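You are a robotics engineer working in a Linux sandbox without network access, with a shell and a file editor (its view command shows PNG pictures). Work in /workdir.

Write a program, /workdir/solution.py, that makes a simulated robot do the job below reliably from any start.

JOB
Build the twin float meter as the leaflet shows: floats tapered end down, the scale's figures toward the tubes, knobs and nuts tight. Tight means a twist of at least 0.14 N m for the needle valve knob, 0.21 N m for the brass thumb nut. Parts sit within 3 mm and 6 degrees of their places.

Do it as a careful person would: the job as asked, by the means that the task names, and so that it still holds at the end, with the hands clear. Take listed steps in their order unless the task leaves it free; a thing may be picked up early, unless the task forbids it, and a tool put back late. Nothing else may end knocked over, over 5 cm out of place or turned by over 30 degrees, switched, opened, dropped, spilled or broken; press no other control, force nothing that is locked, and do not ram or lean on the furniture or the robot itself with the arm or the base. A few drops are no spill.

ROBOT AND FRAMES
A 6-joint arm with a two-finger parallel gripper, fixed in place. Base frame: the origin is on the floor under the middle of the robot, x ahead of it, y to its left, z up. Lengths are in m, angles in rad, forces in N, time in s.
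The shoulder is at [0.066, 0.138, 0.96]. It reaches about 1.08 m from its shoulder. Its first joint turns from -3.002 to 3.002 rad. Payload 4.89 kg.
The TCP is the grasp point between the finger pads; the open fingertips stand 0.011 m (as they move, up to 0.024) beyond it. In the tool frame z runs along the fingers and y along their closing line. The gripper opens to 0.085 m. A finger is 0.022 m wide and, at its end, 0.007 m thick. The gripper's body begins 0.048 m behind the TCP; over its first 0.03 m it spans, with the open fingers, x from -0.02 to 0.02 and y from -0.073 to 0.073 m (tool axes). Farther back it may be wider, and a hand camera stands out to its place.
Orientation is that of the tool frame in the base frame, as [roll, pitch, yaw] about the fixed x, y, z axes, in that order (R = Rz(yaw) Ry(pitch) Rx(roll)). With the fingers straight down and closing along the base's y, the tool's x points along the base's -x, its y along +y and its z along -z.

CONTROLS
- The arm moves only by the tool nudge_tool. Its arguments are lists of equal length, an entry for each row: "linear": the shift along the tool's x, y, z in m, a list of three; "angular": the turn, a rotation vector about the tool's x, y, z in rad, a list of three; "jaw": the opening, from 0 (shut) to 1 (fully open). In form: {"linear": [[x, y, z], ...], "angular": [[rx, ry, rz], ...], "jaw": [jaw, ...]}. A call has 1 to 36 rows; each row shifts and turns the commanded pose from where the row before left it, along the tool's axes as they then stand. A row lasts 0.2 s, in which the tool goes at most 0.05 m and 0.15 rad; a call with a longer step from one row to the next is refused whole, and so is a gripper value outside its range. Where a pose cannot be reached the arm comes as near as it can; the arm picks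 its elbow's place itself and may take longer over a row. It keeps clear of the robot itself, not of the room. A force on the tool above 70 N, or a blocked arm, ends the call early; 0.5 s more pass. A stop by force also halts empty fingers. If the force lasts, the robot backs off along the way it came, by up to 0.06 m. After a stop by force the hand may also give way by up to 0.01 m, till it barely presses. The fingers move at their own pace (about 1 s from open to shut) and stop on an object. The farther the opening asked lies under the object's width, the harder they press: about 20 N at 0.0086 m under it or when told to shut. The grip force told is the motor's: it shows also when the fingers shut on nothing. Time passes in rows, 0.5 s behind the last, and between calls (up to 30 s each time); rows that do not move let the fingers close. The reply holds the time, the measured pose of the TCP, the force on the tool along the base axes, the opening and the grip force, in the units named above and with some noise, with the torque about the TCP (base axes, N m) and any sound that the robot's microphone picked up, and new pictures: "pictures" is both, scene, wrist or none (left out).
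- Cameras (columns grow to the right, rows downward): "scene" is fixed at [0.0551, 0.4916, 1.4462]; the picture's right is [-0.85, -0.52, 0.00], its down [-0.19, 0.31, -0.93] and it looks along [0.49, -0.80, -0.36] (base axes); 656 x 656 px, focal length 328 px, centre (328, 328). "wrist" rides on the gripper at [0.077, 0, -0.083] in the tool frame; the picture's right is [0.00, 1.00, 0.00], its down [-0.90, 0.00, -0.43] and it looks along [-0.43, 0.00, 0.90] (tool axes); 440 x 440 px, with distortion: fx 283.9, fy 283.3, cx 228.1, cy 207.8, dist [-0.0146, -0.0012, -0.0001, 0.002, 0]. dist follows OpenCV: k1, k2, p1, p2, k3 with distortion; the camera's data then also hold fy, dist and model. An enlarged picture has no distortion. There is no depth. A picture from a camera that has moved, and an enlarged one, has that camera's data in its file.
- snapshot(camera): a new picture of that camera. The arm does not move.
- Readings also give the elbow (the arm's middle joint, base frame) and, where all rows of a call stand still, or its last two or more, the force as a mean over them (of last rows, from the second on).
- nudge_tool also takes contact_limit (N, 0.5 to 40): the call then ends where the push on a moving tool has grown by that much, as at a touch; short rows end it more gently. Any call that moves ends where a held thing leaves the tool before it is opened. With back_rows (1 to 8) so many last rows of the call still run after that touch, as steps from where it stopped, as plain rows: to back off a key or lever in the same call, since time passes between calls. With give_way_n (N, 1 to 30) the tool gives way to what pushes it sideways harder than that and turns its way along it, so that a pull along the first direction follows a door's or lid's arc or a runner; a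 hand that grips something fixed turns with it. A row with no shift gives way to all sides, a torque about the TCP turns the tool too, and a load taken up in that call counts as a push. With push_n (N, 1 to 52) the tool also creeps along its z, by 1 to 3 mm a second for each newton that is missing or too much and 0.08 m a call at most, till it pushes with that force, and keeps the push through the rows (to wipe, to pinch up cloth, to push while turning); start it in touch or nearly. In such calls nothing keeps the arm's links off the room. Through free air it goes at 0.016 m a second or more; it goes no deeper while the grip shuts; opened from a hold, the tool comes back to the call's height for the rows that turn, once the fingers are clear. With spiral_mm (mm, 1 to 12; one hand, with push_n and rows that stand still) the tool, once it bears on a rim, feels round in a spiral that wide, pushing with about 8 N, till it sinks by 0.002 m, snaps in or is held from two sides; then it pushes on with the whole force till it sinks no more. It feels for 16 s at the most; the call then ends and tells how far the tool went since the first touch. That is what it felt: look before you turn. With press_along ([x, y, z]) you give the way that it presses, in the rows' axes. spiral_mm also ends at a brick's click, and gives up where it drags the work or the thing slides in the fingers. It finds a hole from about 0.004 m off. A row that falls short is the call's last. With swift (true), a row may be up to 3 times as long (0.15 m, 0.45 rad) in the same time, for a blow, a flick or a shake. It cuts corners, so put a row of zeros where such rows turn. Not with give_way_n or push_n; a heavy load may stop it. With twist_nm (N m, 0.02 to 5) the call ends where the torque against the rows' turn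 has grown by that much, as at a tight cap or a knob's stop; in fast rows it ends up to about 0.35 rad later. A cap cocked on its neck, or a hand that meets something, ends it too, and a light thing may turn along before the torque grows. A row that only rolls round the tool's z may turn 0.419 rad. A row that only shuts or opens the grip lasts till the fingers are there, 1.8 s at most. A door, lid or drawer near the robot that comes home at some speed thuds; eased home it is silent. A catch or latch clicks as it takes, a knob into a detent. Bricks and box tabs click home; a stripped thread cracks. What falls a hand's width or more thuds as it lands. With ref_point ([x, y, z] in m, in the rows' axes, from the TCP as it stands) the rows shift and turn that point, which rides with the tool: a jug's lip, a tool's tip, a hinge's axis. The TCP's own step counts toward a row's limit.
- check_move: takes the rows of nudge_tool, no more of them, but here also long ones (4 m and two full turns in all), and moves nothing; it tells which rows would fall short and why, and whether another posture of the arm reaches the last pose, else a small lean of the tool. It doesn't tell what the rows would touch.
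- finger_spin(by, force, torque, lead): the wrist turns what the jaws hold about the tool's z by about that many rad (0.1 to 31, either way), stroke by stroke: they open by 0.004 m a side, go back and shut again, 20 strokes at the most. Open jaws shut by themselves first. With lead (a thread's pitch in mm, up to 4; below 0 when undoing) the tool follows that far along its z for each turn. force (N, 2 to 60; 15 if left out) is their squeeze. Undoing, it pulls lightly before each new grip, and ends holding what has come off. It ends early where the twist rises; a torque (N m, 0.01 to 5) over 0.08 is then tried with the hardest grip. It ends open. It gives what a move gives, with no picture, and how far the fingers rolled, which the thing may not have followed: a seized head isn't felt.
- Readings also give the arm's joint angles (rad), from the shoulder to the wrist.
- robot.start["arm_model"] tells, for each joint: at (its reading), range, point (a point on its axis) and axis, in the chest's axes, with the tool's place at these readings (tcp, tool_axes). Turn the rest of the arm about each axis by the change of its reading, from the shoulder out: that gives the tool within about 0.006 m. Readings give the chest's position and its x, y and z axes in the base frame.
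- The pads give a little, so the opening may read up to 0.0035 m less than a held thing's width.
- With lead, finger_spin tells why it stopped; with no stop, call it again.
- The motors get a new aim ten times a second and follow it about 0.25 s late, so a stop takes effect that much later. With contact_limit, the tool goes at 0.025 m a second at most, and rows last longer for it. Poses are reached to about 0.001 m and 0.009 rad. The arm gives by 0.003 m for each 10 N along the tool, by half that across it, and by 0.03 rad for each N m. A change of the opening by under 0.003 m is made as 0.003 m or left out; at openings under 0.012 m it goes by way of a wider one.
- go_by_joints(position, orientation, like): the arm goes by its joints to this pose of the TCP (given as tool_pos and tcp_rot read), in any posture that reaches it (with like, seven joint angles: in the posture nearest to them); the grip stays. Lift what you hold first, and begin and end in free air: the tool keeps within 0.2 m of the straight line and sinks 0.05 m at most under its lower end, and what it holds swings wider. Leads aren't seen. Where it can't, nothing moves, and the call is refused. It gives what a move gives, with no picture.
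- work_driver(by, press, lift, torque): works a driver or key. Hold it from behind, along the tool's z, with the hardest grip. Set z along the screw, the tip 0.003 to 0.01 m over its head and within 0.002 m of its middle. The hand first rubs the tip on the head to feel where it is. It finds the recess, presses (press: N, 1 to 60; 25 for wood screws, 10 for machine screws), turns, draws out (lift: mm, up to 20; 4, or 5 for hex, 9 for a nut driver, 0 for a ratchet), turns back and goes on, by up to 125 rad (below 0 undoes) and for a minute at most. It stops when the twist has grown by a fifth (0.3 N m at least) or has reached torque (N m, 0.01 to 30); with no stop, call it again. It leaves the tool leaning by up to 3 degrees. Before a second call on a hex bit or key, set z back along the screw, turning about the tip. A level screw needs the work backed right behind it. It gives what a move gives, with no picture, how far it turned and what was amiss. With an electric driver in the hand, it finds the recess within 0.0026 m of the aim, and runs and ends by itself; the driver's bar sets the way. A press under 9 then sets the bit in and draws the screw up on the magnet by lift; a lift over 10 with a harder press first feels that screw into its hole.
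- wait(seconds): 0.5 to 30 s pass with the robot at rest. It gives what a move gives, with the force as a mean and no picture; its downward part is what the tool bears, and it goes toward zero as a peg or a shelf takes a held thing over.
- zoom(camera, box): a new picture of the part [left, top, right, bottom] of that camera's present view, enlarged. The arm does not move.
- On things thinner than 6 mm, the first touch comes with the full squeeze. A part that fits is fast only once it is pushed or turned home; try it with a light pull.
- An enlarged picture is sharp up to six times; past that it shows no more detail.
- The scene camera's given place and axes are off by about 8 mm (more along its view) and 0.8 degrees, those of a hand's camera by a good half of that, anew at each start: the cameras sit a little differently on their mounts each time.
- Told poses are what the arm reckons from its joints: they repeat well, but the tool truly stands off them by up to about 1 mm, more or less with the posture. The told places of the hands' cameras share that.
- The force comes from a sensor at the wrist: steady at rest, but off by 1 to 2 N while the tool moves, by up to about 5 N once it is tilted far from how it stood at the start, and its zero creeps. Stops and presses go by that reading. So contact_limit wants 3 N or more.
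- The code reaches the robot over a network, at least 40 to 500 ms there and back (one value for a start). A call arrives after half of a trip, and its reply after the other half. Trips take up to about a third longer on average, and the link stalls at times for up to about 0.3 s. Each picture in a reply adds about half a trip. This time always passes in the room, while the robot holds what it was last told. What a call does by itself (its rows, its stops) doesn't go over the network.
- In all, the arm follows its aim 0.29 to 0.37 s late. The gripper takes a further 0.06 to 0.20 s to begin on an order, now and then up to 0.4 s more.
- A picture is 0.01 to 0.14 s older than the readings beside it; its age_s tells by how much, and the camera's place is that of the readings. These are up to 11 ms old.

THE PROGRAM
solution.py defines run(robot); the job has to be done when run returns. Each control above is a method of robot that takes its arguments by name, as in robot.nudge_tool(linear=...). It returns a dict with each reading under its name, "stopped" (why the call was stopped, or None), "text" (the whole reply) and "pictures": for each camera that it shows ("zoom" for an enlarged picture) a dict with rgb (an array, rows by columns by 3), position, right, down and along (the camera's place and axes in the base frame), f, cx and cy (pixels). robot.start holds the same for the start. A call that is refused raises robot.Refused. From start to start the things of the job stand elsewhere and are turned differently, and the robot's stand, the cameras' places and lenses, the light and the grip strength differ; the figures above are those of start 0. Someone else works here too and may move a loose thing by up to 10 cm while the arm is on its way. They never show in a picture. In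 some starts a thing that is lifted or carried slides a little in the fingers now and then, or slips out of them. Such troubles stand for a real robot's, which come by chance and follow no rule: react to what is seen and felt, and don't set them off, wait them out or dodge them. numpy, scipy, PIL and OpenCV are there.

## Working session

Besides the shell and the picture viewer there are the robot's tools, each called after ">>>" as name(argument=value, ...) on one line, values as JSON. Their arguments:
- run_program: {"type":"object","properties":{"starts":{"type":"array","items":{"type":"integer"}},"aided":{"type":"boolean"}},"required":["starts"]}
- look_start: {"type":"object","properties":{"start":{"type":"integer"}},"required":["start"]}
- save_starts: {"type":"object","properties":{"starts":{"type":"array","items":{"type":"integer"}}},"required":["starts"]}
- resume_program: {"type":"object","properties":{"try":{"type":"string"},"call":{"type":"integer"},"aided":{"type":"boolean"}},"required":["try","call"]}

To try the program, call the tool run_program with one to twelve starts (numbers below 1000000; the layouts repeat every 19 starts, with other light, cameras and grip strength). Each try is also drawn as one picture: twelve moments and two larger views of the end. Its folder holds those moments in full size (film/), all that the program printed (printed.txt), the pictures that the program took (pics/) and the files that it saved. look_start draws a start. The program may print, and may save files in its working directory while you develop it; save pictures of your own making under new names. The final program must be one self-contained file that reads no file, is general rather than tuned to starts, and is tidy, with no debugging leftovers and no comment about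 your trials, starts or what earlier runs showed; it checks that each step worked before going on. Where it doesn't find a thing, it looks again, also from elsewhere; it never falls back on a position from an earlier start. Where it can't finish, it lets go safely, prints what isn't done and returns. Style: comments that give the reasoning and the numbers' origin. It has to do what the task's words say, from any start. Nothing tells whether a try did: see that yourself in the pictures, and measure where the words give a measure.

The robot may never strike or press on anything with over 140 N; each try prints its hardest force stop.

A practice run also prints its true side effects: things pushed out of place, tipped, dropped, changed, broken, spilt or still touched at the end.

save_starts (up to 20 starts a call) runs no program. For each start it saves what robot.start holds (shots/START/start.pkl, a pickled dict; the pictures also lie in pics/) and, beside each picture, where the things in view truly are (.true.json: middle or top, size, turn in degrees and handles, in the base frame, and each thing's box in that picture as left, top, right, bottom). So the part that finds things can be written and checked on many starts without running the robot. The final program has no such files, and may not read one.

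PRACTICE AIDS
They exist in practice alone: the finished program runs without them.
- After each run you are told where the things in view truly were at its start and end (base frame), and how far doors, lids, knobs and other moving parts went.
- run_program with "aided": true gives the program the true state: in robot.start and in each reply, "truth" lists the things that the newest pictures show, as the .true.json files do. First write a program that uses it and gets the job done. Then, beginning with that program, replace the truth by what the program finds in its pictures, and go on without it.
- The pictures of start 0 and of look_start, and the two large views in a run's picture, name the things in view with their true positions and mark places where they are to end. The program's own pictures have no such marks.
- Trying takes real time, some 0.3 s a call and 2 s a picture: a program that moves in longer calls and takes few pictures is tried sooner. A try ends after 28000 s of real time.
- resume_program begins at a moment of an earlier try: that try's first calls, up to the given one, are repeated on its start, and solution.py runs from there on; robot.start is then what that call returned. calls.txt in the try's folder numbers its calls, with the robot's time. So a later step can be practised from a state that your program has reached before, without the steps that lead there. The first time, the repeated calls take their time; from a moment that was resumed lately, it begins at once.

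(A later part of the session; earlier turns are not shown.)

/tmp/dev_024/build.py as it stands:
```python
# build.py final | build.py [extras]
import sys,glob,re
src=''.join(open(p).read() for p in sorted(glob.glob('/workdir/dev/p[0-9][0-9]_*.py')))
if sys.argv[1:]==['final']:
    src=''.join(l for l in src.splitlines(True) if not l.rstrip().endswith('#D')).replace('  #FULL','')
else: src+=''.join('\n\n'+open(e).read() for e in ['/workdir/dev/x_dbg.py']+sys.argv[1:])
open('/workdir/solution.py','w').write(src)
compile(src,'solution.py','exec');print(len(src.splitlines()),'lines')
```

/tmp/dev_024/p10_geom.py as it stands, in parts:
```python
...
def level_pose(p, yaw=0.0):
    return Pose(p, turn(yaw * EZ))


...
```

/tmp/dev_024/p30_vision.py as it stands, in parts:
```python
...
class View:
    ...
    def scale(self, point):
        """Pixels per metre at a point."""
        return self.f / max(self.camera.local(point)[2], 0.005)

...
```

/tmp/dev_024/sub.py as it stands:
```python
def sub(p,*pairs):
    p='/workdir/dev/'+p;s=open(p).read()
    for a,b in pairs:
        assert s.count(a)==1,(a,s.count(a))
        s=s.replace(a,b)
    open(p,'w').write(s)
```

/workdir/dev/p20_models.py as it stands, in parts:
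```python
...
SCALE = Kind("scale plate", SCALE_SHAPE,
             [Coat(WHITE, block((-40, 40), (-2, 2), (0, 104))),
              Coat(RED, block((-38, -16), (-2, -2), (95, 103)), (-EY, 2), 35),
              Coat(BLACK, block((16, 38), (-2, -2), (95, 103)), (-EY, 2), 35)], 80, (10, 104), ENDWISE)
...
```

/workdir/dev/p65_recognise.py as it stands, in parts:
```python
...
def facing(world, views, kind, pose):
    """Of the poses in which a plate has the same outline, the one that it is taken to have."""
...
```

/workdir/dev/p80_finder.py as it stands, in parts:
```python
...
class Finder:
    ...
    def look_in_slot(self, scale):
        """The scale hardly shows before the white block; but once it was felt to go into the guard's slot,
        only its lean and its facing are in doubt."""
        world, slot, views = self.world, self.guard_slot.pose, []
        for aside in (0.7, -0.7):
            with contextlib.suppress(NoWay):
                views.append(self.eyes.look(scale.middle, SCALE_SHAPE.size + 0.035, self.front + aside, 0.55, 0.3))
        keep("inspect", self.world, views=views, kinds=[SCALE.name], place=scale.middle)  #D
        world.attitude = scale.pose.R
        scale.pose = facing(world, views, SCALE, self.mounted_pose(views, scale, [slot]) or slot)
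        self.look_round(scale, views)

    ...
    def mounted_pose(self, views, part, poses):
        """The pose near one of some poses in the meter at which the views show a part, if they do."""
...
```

```bash
cd /workdir; cat dev/p85_hands.py
```

```text
# ------------------------------------------------------------------ handling

TOUCH = 4.0  # N: a light touch that is still well above the sensor's noise in motion
HOVER = 10 * MM
LEVEL_HAND = 1.0  # rad off the vertical, beyond which the camera tells little of where the base stands

# Where to try again (mm) when a part meets the rim. Round holes have about 1.3 mm of play and
# chamfer; a slot has 0.3 mm and no chamfer, but only the way across it matters at first.
ROUND_TRIES = [np.zeros(3)] + [1.8 * MM * heading(np.radians(a)) for a in (0, 180, 60, 240, 120, 300)]
SLOT_TRIES = [np.zeros(3)] + [s * y * MM * EY
                              for y in (0.45, 0.9, 0.2, 1.35, 0.7, *np.arange(1.8, 4.6, 0.45)) for s in (1, -1)]


class Hands:
    """Takes parts up and puts them into seats, by sight and then by feel."""

    def __init__(self, world, finder):
        self.world, self.arm, self.finder, self.eyes = world, world.arm, finder, finder.eyes
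        self.sag = 0.0  # how much lower the held part is felt to hang than it looks

    def holds(self, part):
        # The pads give, so the opening reads up to 3.5 mm under the width.
        return -3.5 * MM < self.arm.gap - part.kind.width < 2 * MM

    def check_hold(self):
        if not self.holds(self.world.held):
            raise Trouble("it slipped out of the fingers")

    def stopovers(self, part):
        """Where a part may be put down to be taken anew: upright if possible, else lying, else as it is."""
        kind, spot = part.kind, self.finder.free_spot(part)

        def on_bench(R, lift=0.0):
            R = turn(self.finder.bench.yaw * EZ) @ R
            return Seat([kind], rest(self.world, kind, Pose(spot - R @ kind.shape.middle, R)).shifted(lift * EZ))

        def lying(side):
            return [turn(yaw * EZ) @ turn(side * np.pi / 2 * EX) for yaw in np.radians((90, 270, 0, 180))]

        if not kind.plate:
            as_it_is = turn(-self.finder.bench.yaw * EZ) @ part.pose.R
            return [on_bench(R) for R in [np.eye(3)] + lying(1) * kind.turned + [as_it_is]]
        holders = [holder for holder in self.world.holders if kind in holder.kinds
                   and all(other.distance(holder.pose((0, 0, 0.05))) > 3 * MM for other in self.world.standing(part))]
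        slots = [Seat([kind], holder.local @ level_pose((0, 0, 0), yaw), holder.carrier, holder.depth / MM)
                 for holder in holders for yaw in (0, np.pi)]
        # The wrist can't always give it half a turn in one move, so it may be stood on its edge halfway.
        halfway = [on_bench(turn(s * np.pi / 2 * EZ)) for s in (-1, 1) if part.pose.axis[2] > 0.95]
        # It is laid face up if possible, and let go a little above the bench, so that the pads may reach round it.
        ways = lying(1) + lying(-1) if part.pose.R[2, 1] > 0.5 else lying(-1) + lying(1)
        return slots[:1] + halfway + slots[1:] + [on_bench(R, 6 * MM) for R in ways]

    def advance(self, part, seat):
        """Takes a part to its seat or, if no good grip suits both ends, a stage nearer. True if it is in."""
        def is_at(pose):
            return (np.linalg.norm(pose.p - part.pose.p) < 0.03 and angle(pose.axis, part.pose.axis) < 0.4
                    and (part.kind is not SCALE or angle(pose.R[:, 1], part.pose.R[:, 1]) < 0.8))

        stopovers = self.stopovers(part)
        # Only those help that are better than where it is.
        useful = list(itertools.takewhile(lambda stopover: not is_at(stopover.pose), stopovers))
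        slots, places = [s for s in useful if s.depth], [s for s in useful if not s.depth]
        # A move that costs 6 has a weak grip and passes within a millimetre or two of several things.
        # To stand up a plate that lies in the open costs 8 or 9.
        goals = [(seat, 3)] * bool(slots) + [(slot, 11.5) for slot in slots] + [(seat, 6)]
        for goal, limit in goals + [(goal, np.inf) for goal in places + slots + [seat]]:
            move = plan_move(self.world, part, goal.pose, limit)
            if move.take is not None:
                break
        else:
            self.shove(part)
            return False
        say("plan", "seat" if goal is seat else stopovers.index(goal), round(move.cost, 2), "grip", mm(move.grip.tool.p), round(np.degrees(angle(move.grip.tool.axis, -EZ))), "slant", round(np.degrees(angle(move.take.pose.axis, -EZ))))  #D
        if goal.carrier is self.world.base and angle(move.grip.tool.axis, -EZ) > LEVEL_HAND - 0.2:
            self.finder.find_base()
        self.pick(part, move)
        for goal in [goal] + stopovers:
            with contextlib.suppress(NoWay):
                self.deliver(goal)
                return goal is seat
        raise Trouble("there is no room to put it down")

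    def shove(self, part):
        """Pushes a part that can't be taken where it is toward more room, too lightly to drag the base along."""
        stroke = plan_shove(self.world, part, self.finder.margin)
        if stroke is None:
            raise NoWay("there is no room to take it")
        start, end = stroke
        self.world.travel(start.shifted(STANDOFF * EZ), 0)
        self.reach_down(start)
        self.arm.line(end, 0.003, contact_limit=TOUCH + 1)
        say("shove", mm(self.finder.bench.R.T @ (end.p - start.p)), mm(self.arm.pose.p - end.p), self.arm.force.round(1))  #D
        part.pose = part.pose.shifted(self.arm.pose.p - start.p)
        self.arm.rise(STANDOFF)

    def reach_down(self, goal):
        """Lowers the open fingers round a part. The force reading wavers while the tool moves, so
        only a second stop at the same height counts as a touch."""
        arm = self.arm
        arm.follow([goal.shifted(STANDOFF * EZ)], rest=0)
        for _ in range(4):
            before = arm.pose.p[2]
            if arm.line(goal, 0.005, contact_limit=TOUCH + 1):
                return
            say("reach stop", mm(arm.pose.p - goal.p), arm.force.round(1))  #D
            if before - arm.pose.p[2] < 0.7 * MM:
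                break
        if arm.pose.p[2] - goal.p[2] > 2 * MM:
            raise Trouble("the fingers met something on the way down")
        arm.rise(MM)

    def touch_down(self, take, width):
        """Feels for the floor beside a lying plate, and rises only by the reach that the fingers gain as they shut."""
        gain = (fingertip(self.arm.gap) - fingertip(width)) * take.axis[2]
        free = self.arm.line(take.shifted(-(gain + 3 * MM) * EZ), 0.001, contact_limit=TOUCH)
        say("touch down", free, mm(self.arm.pose.p - take.p), mm(gain), self.arm.force.round(1))  #D
        self.arm.line(take if free else self.arm.aim.shifted(gain * EZ), 0.002)

    def pick(self, part, move):
        world, arm, kind = self.world, self.arm, part.kind
        part.pose = move.start
        world.travel(move.take.pose.shifted(STANDOFF * EZ), move.take.gap)
        view = self.eyes.zoom(part.middle, kind.shape.size + 0.025)
        seen = Finding(Evidence([view], world.standing(part)), [view], kind, part.pose,
                       (0, 0, 1e3, 1e4, 1e4, 1e4 * kind.turned), 4)
        say("hover", show(seen, self.finder.bench), mm(seen.middle - part.middle))  #D
        keep("hover", world, views=[view], part=part.name, pose=part.pose)  #D
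        # In the hand's shadow the colours may fail; then the edges are enough, or that a known thing hides them.
        shows = seen.quality > 0.6 * SURE[kind.paint] or seen.support > 0.35 or seen.points < 6
        if not shows or np.linalg.norm(seen.middle - part.middle) > 5 * MM:
            raise Trouble("it isn't where it was seen")
        take, part.pose = seen.pose @ part.pose.inverse() @ move.take.pose, seen.pose
        world.failed.append(take)
        self.reach_down(take)
        if kind.plate and abs(part.pose.R[2, 1]) > 0.85:
            self.touch_down(take, kind.width)
        arm.set_gap(0)
        say("shut", mm(arm.gap), arm.reply["grip_force"], arm.force)  #D
        if not self.holds(part):
            shut = arm.gap
            arm.set_gap(max(move.take.gap, shut + 4 * MM))
            raise Trouble(f"the fingers shut to {shut / MM:.0f} mm")
        # The pads have pushed the part to their middle and set it square between them.
        tool = part.pose.inverse() @ arm.pose
        closing = unit(tool.R[:, 1] * [1, 1, 0]) if kind.turned else np.round(tool.R[:, 1])
        tool = tool.turned(swing(tool.R[:, 1], closing), tool.p)
        world.held, world.in_hand, self.sag = part, tool.shifted(-closing * (closing @ tool.p)).inverse(), 0.0
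        arm.rise(STANDOFF)
        self.check_hold()
        world.failed.clear()
        if not kind.plate:
            self.look_in_hand()

    def look_in_hand(self):
        """Corrects the held part's pose in the fingers. False if it has slid noticeably."""
        world, part, tool = self.world, self.world.held, self.arm.pose
        self.check_hold()
        shape, was = part.shape, tool @ world.in_hand
        view = self.eyes.zoom(was(shape.middle), shape.size + 0.012)
        others = [(thing.shape, thing.pose) for thing in world.standing() if thing.distance(was(shape.middle)) < 0.1]

        def refit(sinking, lean=None):
            pose = was.shifted(-sinking * EZ)
            if lean is None:
                return Fit([view], shape, pose, (2, 2, 1.5, 1, 1, 0.8, 0.6), (1, 0.2, 8, 60, 40, 20),
                           others, axes=tool.R)
            return Fit([view], shape, pose.turned(lean * tool.R[:, 1], tool.p), (4, 3, 2, 2, 1.5, 1, 1, 0.8, 0.6),
                       (0, 0.2, 0, 20, 0, 10), others, 6, tool.R)

        # One picture tells little of depth and tilt, so the simplest account gets a lead:
        # it sits as gripped, or it has sunk straight down, or it has also swung between the pads.
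        fit, slide = refit(0), min(np.ptp(part.kind.band), 25 * MM)
        sinkings = np.arange(0, slide, 2 * MM) if fit.support < WELL_SEEN else [0]
        leans = np.arange(-0.3, 0.31, 0.06) if shape.size > 0.1 else (0, -0.12, 0.12, -0.3, 0.3)
        accounts = ([(0.14, fit)] + [(0.1, refit(sinking)) for sinking in sinkings[1:]]
                    + [(0, refit(sinking, lean)) for sinking in sinkings[::3] for lean in leans])
        _, best = max(accounts, key=lambda a: a[0] + a[1].support * min(a[1].points / max(0.8 * fit.points, 1), 1)
                      - 0.003 * np.linalg.norm(a[1].pose.p - was.p) / MM)
        say("inhand", round(fit.support, 2), fit.points, round(best.support, 2), best is fit, mm(tool.local(best.pose.p) - world.in_hand.p), np.degrees(turn_vector(best.pose.R @ was.R.T) @ tool.R).round(1), "gap", mm(self.arm.gap))  #D
        keep("inhand", world, views=[view], part=part.name, pose=was, fit=best.pose)  #D
        part.pose, world.in_hand = best.pose, tool.inverse() @ best.pose
        return apart(part.kind, best.pose, was) < 2.5 * MM

    def deliver(self, seat):
        """Brings the held part into a seat, and lets go only once it is in."""
        world, arm, part = self.world, self.arm, self.world.held
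        slotted = part.kind.plate and seat.depth > 0
        keeps_face = np.array([True, False]) if part.kind is SCALE else True
        for _ in range(5):
            # On the bare bench the fingertips may touch first; the part then drops the last bit.
            place = seat.pose.shifted(2 * MM * EZ) if seat.depth == 0 else seat.pose
            stance = best_stance(world, Grip(part.kind, world.in_hand.inverse()), place, world.obstacles(), keeps_face)
            if stance.pose is None:
                raise NoWay("there is no room for the hand")
            hover = stance.pose.shifted((seat.depth + HOVER + max(self.sag, 0)) * EZ)
            # Before the lines of a slot a plate's edges are easily mistaken, so it is looked at elsewhere.
            world.travel(self.over_bench(hover) if slotted else hover)
            if not self.look_in_hand():
                self.sag = 0.0
                continue
            if slotted:
                world.travel(hover)
            if seat.carrier is world.base and angle(hover.axis, -EZ) < LEVEL_HAND:
                before, seen = seat.pose, self.finder.check_base()
                if not seen:
                    self.finder.find_base()
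                if np.linalg.norm(seat.pose.p - before.p) > 3 * MM:
                    continue
                if not seen:
                    world.travel(hover)
            home = self.homing(seat.pose.shifted(self.sag * EZ))
            if self.slot_in(home, seat) if slotted else self.feel_in(home, seat.depth, ROUND_TRIES):
                if part.kind in THREADS and seat.carrier is world.base:
                    self.start_thread(seat.pose.p)
                part.pose = arm.pose @ world.in_hand
                arm.set_gap(stance.gap)
                world.held = None
                arm.rise(STANDOFF)
                return
        raise Trouble("it doesn't go into its place")

    def over_bench(self, pose):
        """The tool's pose shifted to where the held part hangs low over the bare bench, if there is room."""
        world = self.world
        shift = self.finder.free_spot(world.held) - (pose @ world.in_hand).p
        poses = (pose.shifted(shift + height * EZ) for height in np.arange(0.025, 0.2, 0.025))
        return next((p for p in poses if world.clearance(p, world.moving_balls(), world.obstacles()) > 10 * MM), pose)

    def homing(self, goal):
        """The tool's pose, nearest to its present one, at which the held part is at a goal."""
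        now = self.arm.aim @ self.world.in_hand
        if self.world.held.kind.turned:
            R = turn(swing(now.axis, goal.axis)) @ now.R
        else:
            R = max(goal.R, goal.R @ turn(np.pi * EZ), key=lambda R: np.trace(R @ now.R.T))
        return Pose(goal.p, R) @ self.world.in_hand.inverse()

    def lower(self, height, force=TOUCH):
        """Lowers the held part till it rests, or the TCP is at a height. After each stop the arm
        starts anew from where it is, so it follows a chamfer."""
        arm = self.arm
        for _ in range(8):
            before = arm.pose.p[2]
            free = arm.line(arm.aim.shifted((height - arm.aim.p[2]) * EZ), 0.002, contact_limit=force)
            say("  lower", free, mm(arm.pose.p[2] - height), arm.force.round(1), arm.torque.round(2), mm(arm.pose.p - arm.aim.p))  #D
            self.check_hold()
            if free or before - arm.pose.p[2] < 0.7 * MM:
                return

    def feel_in(self, home, depth, tries, beyond=3 * MM):
        """Lowers the part at places round the tool's pose `home`, till it sinks below the rim."""
        arm = self.arm
        for offset in tries:
            if arm.line(home.shifted(offset + (depth + 4 * MM) * EZ), 0.01, rest=1, contact_limit=2 * TOUCH):
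                self.lower(home.p[2] - beyond)
            if arm.pose.p[2] - home.p[2] > depth + 2.5 * MM:
                # It touches above the rim, so it has slid in the fingers.
                say("touch above the rim", mm(arm.pose.p[2] - home.p[2]))  #D
                self.sag += arm.pose.p[2] - home.p[2] - depth
                arm.rise(HOVER)
                break
            if 3 * MM < arm.pose.p[2] - home.p[2] < depth - 8 * MM:
                # It is in, but binds on a long way down, as the head does on the rods.
                self.lower(home.p[2] - beyond, 2 * TOUCH)
            say("feel", mm(offset), "above", mm(self.arm.pose.p[2] - home.p[2]), "off", mm((self.arm.pose @ self.world.in_hand).p - (home @ self.world.in_hand).p))  #D
            if arm.pose.p[2] - home.p[2] < max(depth / 2, depth - 8 * MM, 3 * MM):
                return True
            arm.rise(home.p[2] + depth + 4 * MM - arm.aim.p[2])
        return False

    def slot_in(self, home, seat):
        """Feeds a plate in by one corner, draws that to the slot's end, and rights the plate about it.

        So only the way across the slot has to be found; its walls then turn the plate square.
        """
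        arm, slot, dip, in_base = self.arm, seat.pose, 6 * MM, seat.carrier is self.world.base
        # The base's place is known within a millimetre, a tray's within 2.5 mm; and a tray may be dragged along.
        inset, draw = (3 * MM, 9 * MM) if in_base else (5 * MM, 7.5 * MM)
        along, lift = slot.R[:, 0], seat.depth - dip
        corner = slot((40 * MM, 0, lift))
        tip = 0.11 * slot.R[:, 1]  # this keeps the other corner 2.8 mm above the rim
        tipped = home.shifted(lift * EZ).turned(tip, corner).shifted(-inset * along)
        if not self.feel_in(tipped, dip, [slot.R @ offset for offset in SLOT_TRIES], beyond=0):
            return False
        if arm.line(arm.aim.shifted(draw * along), 0.001, contact_limit=TOUCH - 1) and in_base:
            # No end was met, so the corner is still above the rim.
            say("no slot end")  #D
            self.sag -= dip
            arm.rise(seat.depth)
            return False
        corner = (arm.aim @ tipped.inverse())(corner - inset * along)
        say("slot end", bool(arm.stopped), mm(slot.local(corner)), arm.force.round(1))  #D
        start = arm.aim
        arm.follow([start.turned(-t * tip, corner) for t in np.arange(1, 9) / 8], contact_limit=2 * TOUCH)
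        say("righted", bool(arm.stopped), arm.force.round(1), arm.torque.round(2), mm(slot.local((arm.pose @ self.world.in_hand).p)))  #D
        self.lower(home.p[2] - 6 * MM)
        say("slot above", mm(arm.pose.p[2] - home.p[2]))  #D
        if -4 * MM < arm.pose.p[2] - home.p[2] < seat.depth / 2:
            return True
        arm.rise(seat.depth)
        return False

    def start_thread(self, centre):
        """A first bit of a turn makes the thread catch, so that the part can't topple when it is let go."""
        world, arm = self.world, self.arm
        balls, obstacles = swept_balls(round(world.held.kind.width / MM) + 11, round(arm.gap / MM)), world.obstacles()
        poses = (arm.aim.turned(-a * EZ, centre) for a in np.arange(0.08, 0.5, 0.08))
        arm.follow(list(itertools.takewhile(lambda pose: world.clearance(pose, balls, obstacles) > 2 * MM, poses)))
        world.held.turning = 0.0
        say("start thread", arm.force.round(1), arm.torque.round(2))  #D

    def recover(self, part):
        """After a trouble, leaves the hand empty and clear. Gives the place where the part was last seen."""
        world, arm = self.world, self.arm
        if world.held is part and self.holds(part):
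            arm.rise(STANDOFF)
            for stopover in self.stopovers(part):
                if world.held is part and self.holds(part):
                    with contextlib.suppress(Trouble):
                        self.deliver(stopover)
        if world.held is part:
            part.pose = arm.pose @ world.in_hand
            if self.holds(part):
                with contextlib.suppress(Trouble):
                    self.lower(world.bench_height)
                arm.set_gap(arm.gap + 6 * MM)
            world.held = None
        arm.rise(STANDOFF)
        return np.r_[part.middle[:2], min(part.middle[2], world.floor(part.middle) + part.shape.size / 3)]
```

```bash
cd /workdir; cat dev/p90_job.py dev/p88_screwing.py; cat dev/x_set.py dev/x_drop.py dev/x_plates.py
```

```text
# ------------------------------------------------------------------- the job

class Step:
    """A part's place on the base (mm): the height of its foot when it is let go, how far below the
    rim that is, and how much farther it then drops or is screwed down."""

    def __init__(self, kind, x, y, z, depth, drop=0):
        self.kind, self.release, self.depth = kind, at_mm(x, y, z), depth
        self.end = self.release.shifted(-(THREADS[kind].travel if kind in THREADS else drop * MM) * EZ)


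# In the leaflet's order; the wide tube is on the left. The heights were felt out with the parts.
STEPS = ([Step(KNOB, s * PORT_X, PORT_Y, 46.7, 2.6) for s in (-1, 1)]
         + [Step(kind, s * SOCKET_X, TUBE_LINE, *heights)
            for kinds, heights in (((WIDE_BUSH, NARROW_BUSH), (32, 8)), ((WIDE_TUBE, NARROW_TUBE), (40, 10)),
                                   ((WIDE_FLOAT, NARROW_FLOAT), (132, 8, 92)), ((WIDE_STOP, NARROW_STOP), (132, 8)))
            for s, kind in zip((-1, 1), kinds)]
         + [Step(SCALE, 0, BACK_SLOT, 24, 16), Step(GUARD, 0, FRONT_SLOT, 24, 16), Step(HEAD, 0, TUBE_LINE, 152, 32)]
         + [Step(NUT, s * ROD_X, TUBE_LINE, 175.9, 8) for s in (-1, 1)])

TOLERANCE = 3 * MM


class Job:
    ROUNDS = 12  # moves and new attempts for one part

    def __init__(self, robot):
        self.world = World(robot)
        self.world.parts = [Part(step.kind) for step in STEPS]
        self.finder = Finder(self.world)
        self.hands = Hands(self.world, self.finder)
        self.fitted = []  # the steps that are done, each with its part
        self.troubled = False  # whether anything went wrong with the latest part

    def mount(self, part, pose):
        part.on_base = pose
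        self.world.move_base(self.world.base.pose)

    def is_down(self, pose, step, slack=0.0):
        return pose is not None and self.world.base.pose.local(pose.p)[2] - step.end.p[2] < TOLERANCE + slack

    def glance(self, part, step):
        """The pose in which the part shows at its end place, from where the hand is, if it does."""
        end = self.world.base.pose @ step.end
        view = self.finder.eyes.zoom(end(part.shape.middle), part.shape.size + 0.03)
        keep("check", self.world, views=[view], part=part.name, pose=end)  #D
        return self.finder.mounted_pose([view], part, [end])

    def examine(self, part, step):
        """The pose at or above its end place in which close looks from two sides show the part, if they do."""
        self.finder.find_base()
        end = self.world.base.pose @ step.end
        way = step.release.p[2] + step.depth * MM - step.end.p[2]
        views = []
        for aside in (0.6, -0.6):
            with contextlib.suppress(NoWay):
                views.append(self.finder.eyes.look(end(part.shape.middle) + way / 2 * EZ, part.shape.size + way + 0.03,
                                                   self.finder.front + aside, 0.8, 0.32))
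        keep("examine", self.world, views=views, part=part.name, pose=end)  #D
        poses = [end.shifted(up * EZ) for up in np.arange(0, way + 3 * MM, 5 * MM)]
        return self.finder.mounted_pose(views, part, poses)

    def locate(self, part, step, last_seen):
        """Finds a part anew, if it can. Lost at its seat, it may have gone in, wholly or part of the way."""
        end = self.world.base.pose @ step.end
        near = last_seen is not None and np.linalg.norm((last_seen - end.p)[:2]) < 0.04
        part.pose = self.examine(part, step) if near else None
        if self.is_down(part.pose, step, THREADS[part.kind].travel if part.kind in THREADS else 0):
            self.mount(part, step.end)
        elif part.pose is None:
            self.finder.find(part, last_seen)
        return part.pose is not None

    def finish(self, part, step):
        if part.kind in THREADS:
            self.mount(part, step.release)
            with Screwing(self.hands, part) as screwing:
                screwing.screw_in()
                if part.kind is KNOB:
                    screwing.tighten()
        self.mount(part, step.end)
        if not any(self.is_down(look(part, step), step) for look in (self.glance, self.examine)):
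            raise NotSeen("it isn't seen in its place")

    def review(self):
        """A plate that falls may knock the tubes over, and the stops would go with them."""
        for step, part in self.fitted:
            if part.kind in (WIDE_STOP, NARROW_STOP) and self.examine(part, step) is None:
                self.fitted = [pair for pair in self.fitted if pair[1].kind is KNOB]
                raise Trouble(f"the {part.name} is no longer on its tube")

    def fit_part(self, step):
        """Puts a part in its place, and gives that part."""
        world, seat = self.world, Seat([step.kind], step.release, self.world.base, step.depth)
        part = min((p for p in world.parts if p.kind is step.kind and p.on_base is None),
                   key=lambda p: np.inf if p.pose is None else np.linalg.norm(p.middle - seat.pose.p))
        last_seen, complaint = None, Trouble("it took too many moves")
        world.attitude, self.troubled = world.base.pose.R, False
        for _ in range(self.ROUNDS):
            try:
                if part.pose is None and not self.locate(part, step, last_seen):
                    break
                if part.on_base is not None or self.hands.advance(part, seat):
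                    self.finish(part, step)
                    return part
                last_seen = part.middle
                if part.kind is SCALE and np.linalg.norm(last_seen - self.finder.guard_slot.middle) < 10 * MM:
                    self.finder.look_in_slot(part)
                    continue
            except Trouble as trouble:
                complaint, self.troubled = trouble, True
                print(f"{part.name}: {complaint}")
                say("TROUBLE", complaint, heard(world.arm))  #D
                if part.pose is None:
                    continue
                part.on_base = None
                last_seen = self.hands.recover(part)
            world.attitude, part.pose = part.pose.R, None
        else:
            raise complaint
        if not isinstance(complaint, NotSeen):
            raise Trouble(f"the {part.name} wasn't found")
        # It was felt to go in and it lies nowhere else, so other parts only hide it.
        self.mount(part, step.end)
        return part

    def work_on(self, nut, action):
        for attempts_left in (2, 1, 0):
            try:
                with Screwing(self.hands, nut) as screwing:
                    return action(screwing)
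            except Trouble as trouble:
                print(f"{nut.name}: {trouble}")
                say("TROUBLE", trouble)  #D
                self.world.arm.rise(STANDOFF)
                if not attempts_left:
                    raise
            finally:  #D
                nut_truth(self)  #D

    def tighten_nuts(self):
        """One nut alone would lever the head up over the nearer tube, so they are drawn down by turns."""
        first, second = (part for part in self.world.parts if part.kind is NUT)
        for nut in (first, second):
            self.work_on(nut, lambda screwing: screwing.wring(0.1))
        for nut in (first, second, first):
            self.work_on(nut, Screwing.tighten)

    def run(self):
        self.finder.find_fixtures()
        report(self)  #D
        for step in STEPS:
            say("=====", step.kind.name)  #D
            self.fitted.append((step, self.fit_part(step)))
            print(f"{step.kind.name}: in place")
            if step.kind.plate and self.troubled:
                self.review()
        nut_truth(self)  #D
        self.tighten_nuts()


def run(robot):
    robot = Spy(robot)  #D
    job = Job(robot)
    try:
        job.run()
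        print("The meter is built.")
    except (Trouble, robot.Refused) as trouble:
        print(f"Stopped: {trouble}.")
        print("Not done: " + ", ".join([step.kind.name for step in STEPS[len(job.fitted):]] + ["tightening the nuts"]))
        if job.world.held is not None:
            job.hands.recover(job.world.held)
    job.world.arm.rise(0.08)
    finale(job)  #D


# ------------------------------------------------------------------ screwing

class Thread:
    """How far (mm) a part goes down, in how many turns it is seated, and the twist (N m) that is tight.
    `tips` is a height of the fingertips over the bench at which the pads cover it all the way."""

    def __init__(self, travel, turns, twist, tips):
        self.travel, self.turning, self.twist, self.tips = travel * MM, 2 * np.pi * turns, twist, tips * MM


THREADS = {KNOB: Thread(5.9, 5.9, 0.14, 58), NUT: Thread(7.9, 5.95, 0.21, 171.5)}


class Screwing:
    """Turns a knob or a nut, in strokes as wide as the room beside the rods allows."""
    ROLL = 0.41  # rad a row, just under the arm's limit
    STEP = 0.2  # rad between two readings of the twist, which grows by 0.1 N m in that once a part is seated
    SIDE_STIFFNESS = 5000  # N/m, of the hand across its axis

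    def __init__(self, hands, part):
        self.hands, self.world, self.arm, self.part = hands, hands.world, hands.arm, part
        self.thread, self.width = THREADS[part.kind], part.kind.width
        self.gap = self.width + 8 * MM
        self.low, self.high = self.window()
        self.rest_force, self.rest_twist = np.zeros(3), 0.0

    def stance(self, roll):
        height = self.world.bench_height + self.thread.tips + fingertip(self.width)
        return self.arm.linkage.rolled(np.r_[self.part.pose.p[:2], height], -EZ, roll)

    def window(self):
        """The widest range of the last joint, up to 2.4 rad, in which the hand keeps 3 mm clear."""
        balls = swept_balls(round(self.gap / MM), round(self.width / MM))
        obstacles, rolls = self.world.obstacles(self.part), np.arange(-2.9, 2.91, 0.04)
        runs = [list(run) for clear, run in itertools.groupby(
            rolls, lambda roll: self.world.clearance(self.stance(roll), balls, obstacles) > 3 * MM) if clear]
        runs = [run for run in runs if run[-1] - run[0] > self.STEP]
        if not runs:
            raise NoWay("there is no room to turn it")
        run = max(runs, key=lambda run: min(run[-1] - run[0], 2.4) - 0.03 * abs(np.mean(run)))
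        half = min(run[-1] - run[0], 2.4) / 2
        middle = np.clip(0, run[0] + half, run[-1] - half)
        return middle - half, middle + half

    def __enter__(self):
        """Brings the open fingers down round the part."""
        world, arm, finder = self.world, self.arm, self.hands.finder
        world.travel(self.stance(self.low).shifted(STANDOFF * EZ), self.gap)
        if not finder.check_base():
            finder.find_base()
            world.travel(self.stance(self.low).shifted(STANDOFF * EZ), self.gap)
        say("window", round(self.low, 2), round(self.high, 2))  #D
        self.hands.reach_down(self.stance(self.low))
        self.rest_force, self.rest_twist = arm.force, arm.torque[2]
        arm.set_gap(0)
        return self

    def __exit__(self, *trouble):
        if self.world.held is None:
            self.arm.set_gap(max(self.gap, self.arm.gap + 4 * MM))
            self.arm.rise(STANDOFF)

    def rolling(self, by, gap):
        count = int(abs(by) / self.ROLL) + 1
        return [(STILL, by / count * EZ, gap)] * count

    def regrip(self, back):
        """Rows that open, go back and shut. They also yield to the side force of the last grip:
        the base is loose, and about 10 N would drag it."""
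        side = (self.arm.force - self.rest_force) * [1, 1, 0]
        centring = (np.linalg.norm(side) > 1.5) * 0.6 * side / self.SIDE_STIFFNESS @ self.arm.aim.R
        return ([(STILL, STILL, self.gap), (centring, STILL, self.gap)] + self.rolling(-back, self.gap)
                + [(STILL, STILL, self.gap), (STILL, STILL, 0)])

    def turn_by(self, stroke, count=1):
        """Some strokes in one call, with a new grip wherever the window ends. Gives the twist after them."""
        rows, roll = [], self.arm.linkage.roll(self.arm.aim)
        for k in range(count):
            if roll + stroke > self.high + 0.02:
                rows += [(shift * (k == 0), spin, gap) for shift, spin, gap in self.regrip(roll - self.low)]
                roll = self.low
            rows += self.rolling(stroke, 0) + [(STILL, STILL, 0)] * 2
            roll += stroke
        free = self.arm.send(rows)
        self.part.turning += count * stroke
        say("stroke", round(self.part.turning / 2 / np.pi, 2), "twist", round(self.arm.torque[2] - self.rest_twist, 2), (self.arm.stopped or "")[:70], self.arm.force.round(1), self.arm.torque.round(2), mm(self.arm.gap), self.arm.reply["grip_force"], round(self.arm.linkage.roll(self.arm.pose), 2), mm(self.arm.pose.p - self.part.pose.p), heard(self.arm))  #D
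        if not free:
            raise Trouble(f"a stroke was stopped: {self.arm.stopped}")
        if not self.hands.holds(self.part):
            raise Trouble("it isn't between the fingers")
        return self.arm.torque[2] - self.rest_twist

    def run_down(self, turning):
        """Full strokes up to a total turning. False if the twist rises first."""
        sweep, most = self.high - self.low, 1
        while turning - self.part.turning > self.STEP:
            stroke = min(sweep, turning - self.part.turning)
            if self.turn_by(stroke, min(most, int((turning - self.part.turning) / stroke))) > 0.1:
                return False
            most = self.arm.ROWS // (6 + 2 * len(self.rolling(sweep, 0)))
        return True

    def has_caught(self):
        """A light pull tells whether the thread holds."""
        held = self.arm.aim
        self.arm.line(held.shifted(3 * MM * EZ), 0.001, contact_limit=TOUCH - 1)
        caught = self.arm.pose.p[2] - held.p[2] < 2 * MM
        say("pull", caught, bool(self.arm.stopped), mm(self.arm.pose.p - held.p), self.arm.force.round(1))  #D
        self.arm.line(held, 0.002)
        return caught

    def screw_in(self):
        """Runs the part down to a quarter of a turn short of its seat."""
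        if self.run_down(np.pi) and not self.has_caught():
            self.world.held, self.world.in_hand = self.part, self.arm.pose.inverse() @ self.part.pose
            raise Trouble("its thread didn't catch")
        self.run_down(self.thread.turning - 0.5 * np.pi)  #FULL

    def wring(self, goal):
        """Turns on in steps till the twist reaches a goal, or the pads slip. Gives the highest twist read.

        The arm's own stop by torque would come late, and so overtighten with a strong grip.
        """
        highest, twist, stalled = 0.0, 0.0, 0
        for _ in range(60):
            # The steps get shorter toward the goal, as the twist may then grow five times as fast.
            twist = self.turn_by(np.clip(2 * (goal - twist) + 0.04, 0.06, self.STEP))
            stalled = stalled + 1 if 0.1 < highest > twist - 0.015 else 0
            highest = max(highest, twist)
            if highest >= goal or stalled == 6:
                break
        return highest

    def bears(self, twist):
        """Whether a quick stroke meets a twist. After its stop the arm turns back a little."""
        self.arm.send(self.regrip(self.arm.linkage.roll(self.arm.aim) - self.low) + [(STILL, STILL, 0)] * 2)
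        growth = max(twist - (self.arm.torque[2] - self.rest_twist), 0.02)
        free = self.arm.send(self.rolling(self.high - self.low, 0), twist_nm=growth)
        self.arm.settle()
        return not free

    def tighten(self):
        """Aims well above the twist that is asked for. A weak grip slips before that, but its pads
        pass on more in quick strokes than at rest, and each of those takes the part a little farther."""
        twist = self.wring(1.35 * self.thread.twist)
        say("TIGHT", self.part.name, round(twist, 2))  #D
        for _ in range(3 if 0.1 < twist < 1.25 * self.thread.twist else 0):
            self.turn_by(self.high - self.low, 3)
            tight = self.bears(self.thread.twist + 0.02)
            say("BEARS", tight)  #D
            # Two more strokes make up for the way back.
            self.turn_by(self.high - self.low, 2)
            if tight:
                twist = max(twist, self.thread.twist + 0.02)
                break
        if twist < self.thread.twist:
            raise Trouble(f"its twist came to {twist:.2f} N m only")
        print(f"{self.part.name}: tight, at {twist:.2f} N m")
DROPS=set(range(19));SEED=5;PDROP=0.4;DROPCAP=1800
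# stress: lets go of parts on the way, in the layouts of DROPS
import os
DROP=dict(on=False,rng=None,due=None)
_pass=World.pass_through
def pass_through(self,corners,**o):
    if self.held is not None and DROP['due'] is not None:
        poses=[q for a,b in zip(corners,corners[1:]) for q in self.arm.linkage.way(a,b,0.04,0.14)]
        if DROP['due']<len(poses):
            arm=self.arm;k=DROP['due'];DROP['due']=None
            arm.follow(poses[:k+1],rest=0);P=arm.pose@self.in_hand
            say('DROP',self.held.name,'from',np.round(self.base.pose.local(P.p)/MM).tolist())
            arm.set_gap(min(arm.gap+6*MM,FULL_GAP));arm.set_gap(0)
            raise Trouble('dropped on purpose')
        DROP['due']-=len(poses)
    _pass(self,corners,**o)
World.pass_through=pass_through
NEEDS={2:[4,6,8,12,13,14],3:[5,7,9,12,13,14],4:[6,8,12,13,14],5:[7,9,12,13,14],8:[12,13,14],9:[12,13,14],12:[13,14]}
_jobrun=Job.run
def jobrun(self):
    n=layout(self.world.robot);say('layout',n,os.getcwd())
    if n not in DROPS: return _jobrun(self)
    rng=np.random.default_rng(int(self.world.robot.start['pictures']['wrist']['rgb'].sum())+SEED)
    Screwing.__enter__=lambda s:s;Screwing.__exit__=lambda s,*a:None;Screwing.screw_in=Screwing.tighten=lambda s:None
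    for s in STEPS:
        if s.kind in THREADS: s.end=s.release
    CAP[0]=DROPCAP;self.finder.find_fixtures();report(self);skip=set()
    for i,step in enumerate(STEPS):
        if i in skip: continue
        say('=====',step.kind.name);big=step.kind.plate or step.kind is HEAD
        DROP['due']=int(rng.integers(0,22 if step.kind.plate else 16)) if rng.random()<(0.9 if big else PDROP) else None
        try: self.fit_part(step)
        except Trouble as e:
            say('FAILED',step.kind.name,e);skip|=set(NEEDS.get(i,[]));DROP['due']=None
            for p in [p for p in self.world.parts if p.kind is step.kind and p.pose is None][:1]: self.world.parts.remove(p)
Job.run=jobrun
_find=Finder.find
def find(self,part,last_seen=None):
    _find(self,part,last_seen)
    c=[t for t in SPY[0].T.values() if part.name in t['name']];B=self.world.base.pose
    say('FOUND',None if part.pose is None else (np.round(B.local(part.middle)/MM).tolist(),round(np.degrees(angle(part.pose.axis,EZ)))),'true',[(np.round(B.local(t['centre'])/MM).tolist(),t['tilt'],round((t['yaw']-np.degrees(B.yaw)+180)%360-180)) for t in c])
Finder.find=find
# stress: plates only, dropped again and again, among phantom tubes
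def truth_of(name,B): return [(np.round(B.local(t['centre'])/MM).tolist(),t['tilt'],round((t['yaw']-np.degrees(B.yaw)+180)%360-180)) for t in SPY[0].T.values() if name in t['name']]
def jobrun(self):
    n=layout(self.world.robot);say('layout',n)
    w,h,f=self.world,self.hands,self.finder
    rng=np.random.default_rng(int(w.robot.start['pictures']['wrist']['rgb'].sum())+SEED)
    CAP[0]=DROPCAP;f.find_fixtures();report(self)
    for s in STEPS[:10]:
        p=Part(s.kind);w.parts.append(p);self.mount(p,s.end)
    for step,until in zip(STEPS[10:12],(0.72,0.88)):
        p=[p for p in w.parts if p.kind is step.kind][0]
        for cycle in range(9):
            say('=====',step.kind.name,cycle)
            try:
                if p.on_base is not None:
                    p.on_base=None;DROP['due']=None;home=Seat([p.kind],w.holders[2 if p.kind is SCALE else 3].local,w.holders[2].carrier,16)
                    try:
                        h.pick(p,plan_move(w,p,home.pose));h.deliver(home);last=p.middle
                    except Trouble as e: say('TROUBLE',e);last=h.recover(p)
                    w.attitude,p.pose=p.pose.R,None;f.find(p,last)
                DROP['due']=int(rng.integers(2,27))
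                self.fit_part(step);say('FITTED',truth_of(p.name,w.base.pose))
            except Trouble as e:
                say('FAILED',step.kind.name,e);DROP['due']=None
                if p.pose is None: w.parts.remove(p)
                break
            if SPY[0].clock>DROPCAP*until: break
Job.run=jobrun
```

```bash
cd /workdir; python3 - <<'E'
exec(open('/workdir/dev/sub.py').read())
sub('p80_finder.py',("""        scale.pose = facing(world, views, SCALE, self.mounted_pose(views, scale, [slot]) or slot)
""","""        seen = self.mounted_pose(views, scale, [slot, slot @ level_pose((0, 0, 0), np.pi)])
        scale.pose = facing(world, views, SCALE, seen or slot)
"""))
E
cat /tmp/a8.py; python3 dev/build.py dev/x_layout.py dev/x_set.py dev/x_drop.py dev/x_plates.py; OMP_NUM_THREADS=1 timeout 500 python3 /tmp/a8.py 2>&1 | tail -30
```

```text
exec(open('/workdir/dev/vv.py').read())
for run,n in (('025_start226',458),('025_start216',567),('025_start204',208),('025_start213',247)):
    e=[e for e in events(run) if e['tag']=='inspect' and e['n']==n][0];V=views_of(e);w=world_of(e)
    f=Finder.__new__(Finder);f.world=w;f.bench=w.base.pose;f.eyes=Eyes(w);f.guard_slot=w.holders[-1]
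    it=iter(V)
    def look(*a):
        try: return next(it)
        except StopIteration: raise NoWay('x')
    f.eyes.look=look
    p=Part(SCALE,f.guard_slot.pose);w.parts.append(p);f.look_in_slot(p);print(run,mm(w.base.pose.local(p.middle)),(w.base.pose.R.T@p.pose.R).round(2).tolist())
2942 lines
mounted 2 scale plate q0.42 c0.82 s0.81 e0.41 n169 at [0.0, -18.0, 76.0] tilt 0 [-0.0, -0.1, -0.0]
025_start226 [0.1, -18.0, 76.0] [[1.0, -0.0, 0.0], [0.0, 1.0, -0.0], [-0.0, 0.0, 1.0]]
mounted 2 scale plate q0.88 c1.00 s0.66 e0.54 n133 at [-0.0, -16.0, 76.0] tilt 3 [-0.1, 0.5, -0.0]
look round [0, 0, np.float32(-0.6), 0] [-0.  1. -0.]
025_start216 [-0.3, -16.0, 75.9] [[-1.0, -0.0, 0.0], [-0.0, 1.0, -0.05], [-0.0, -0.05, -1.0]]
mounted 2 scale plate q0.80 c0.99 s0.83 e0.64 n133 at [0.0, -18.0, 75.0] tilt 0 [0.0, -0.1, -0.6]
look round [0, 0, np.float32(-0.6), 0] [-0.  1.  0.]
025_start204 [0.1, -17.9, 75.4] [[-1.0, -0.0, -0.0], [-0.0, 1.0, 0.0], [0.0, 0.0, -1.0]]
mounted 2 scale plate q0.55 c0.86 s0.83 e0.52 n169 at [0.0, -18.0, 76.0] tilt 0 [-0.2, -0.3, -0.0]
025_start213 [0.4, -18.0, 76.0] [[1.0, -0.0, 0.0], [0.0, 1.0, -0.0], [-0.0, 0.0, 1.0]]
```

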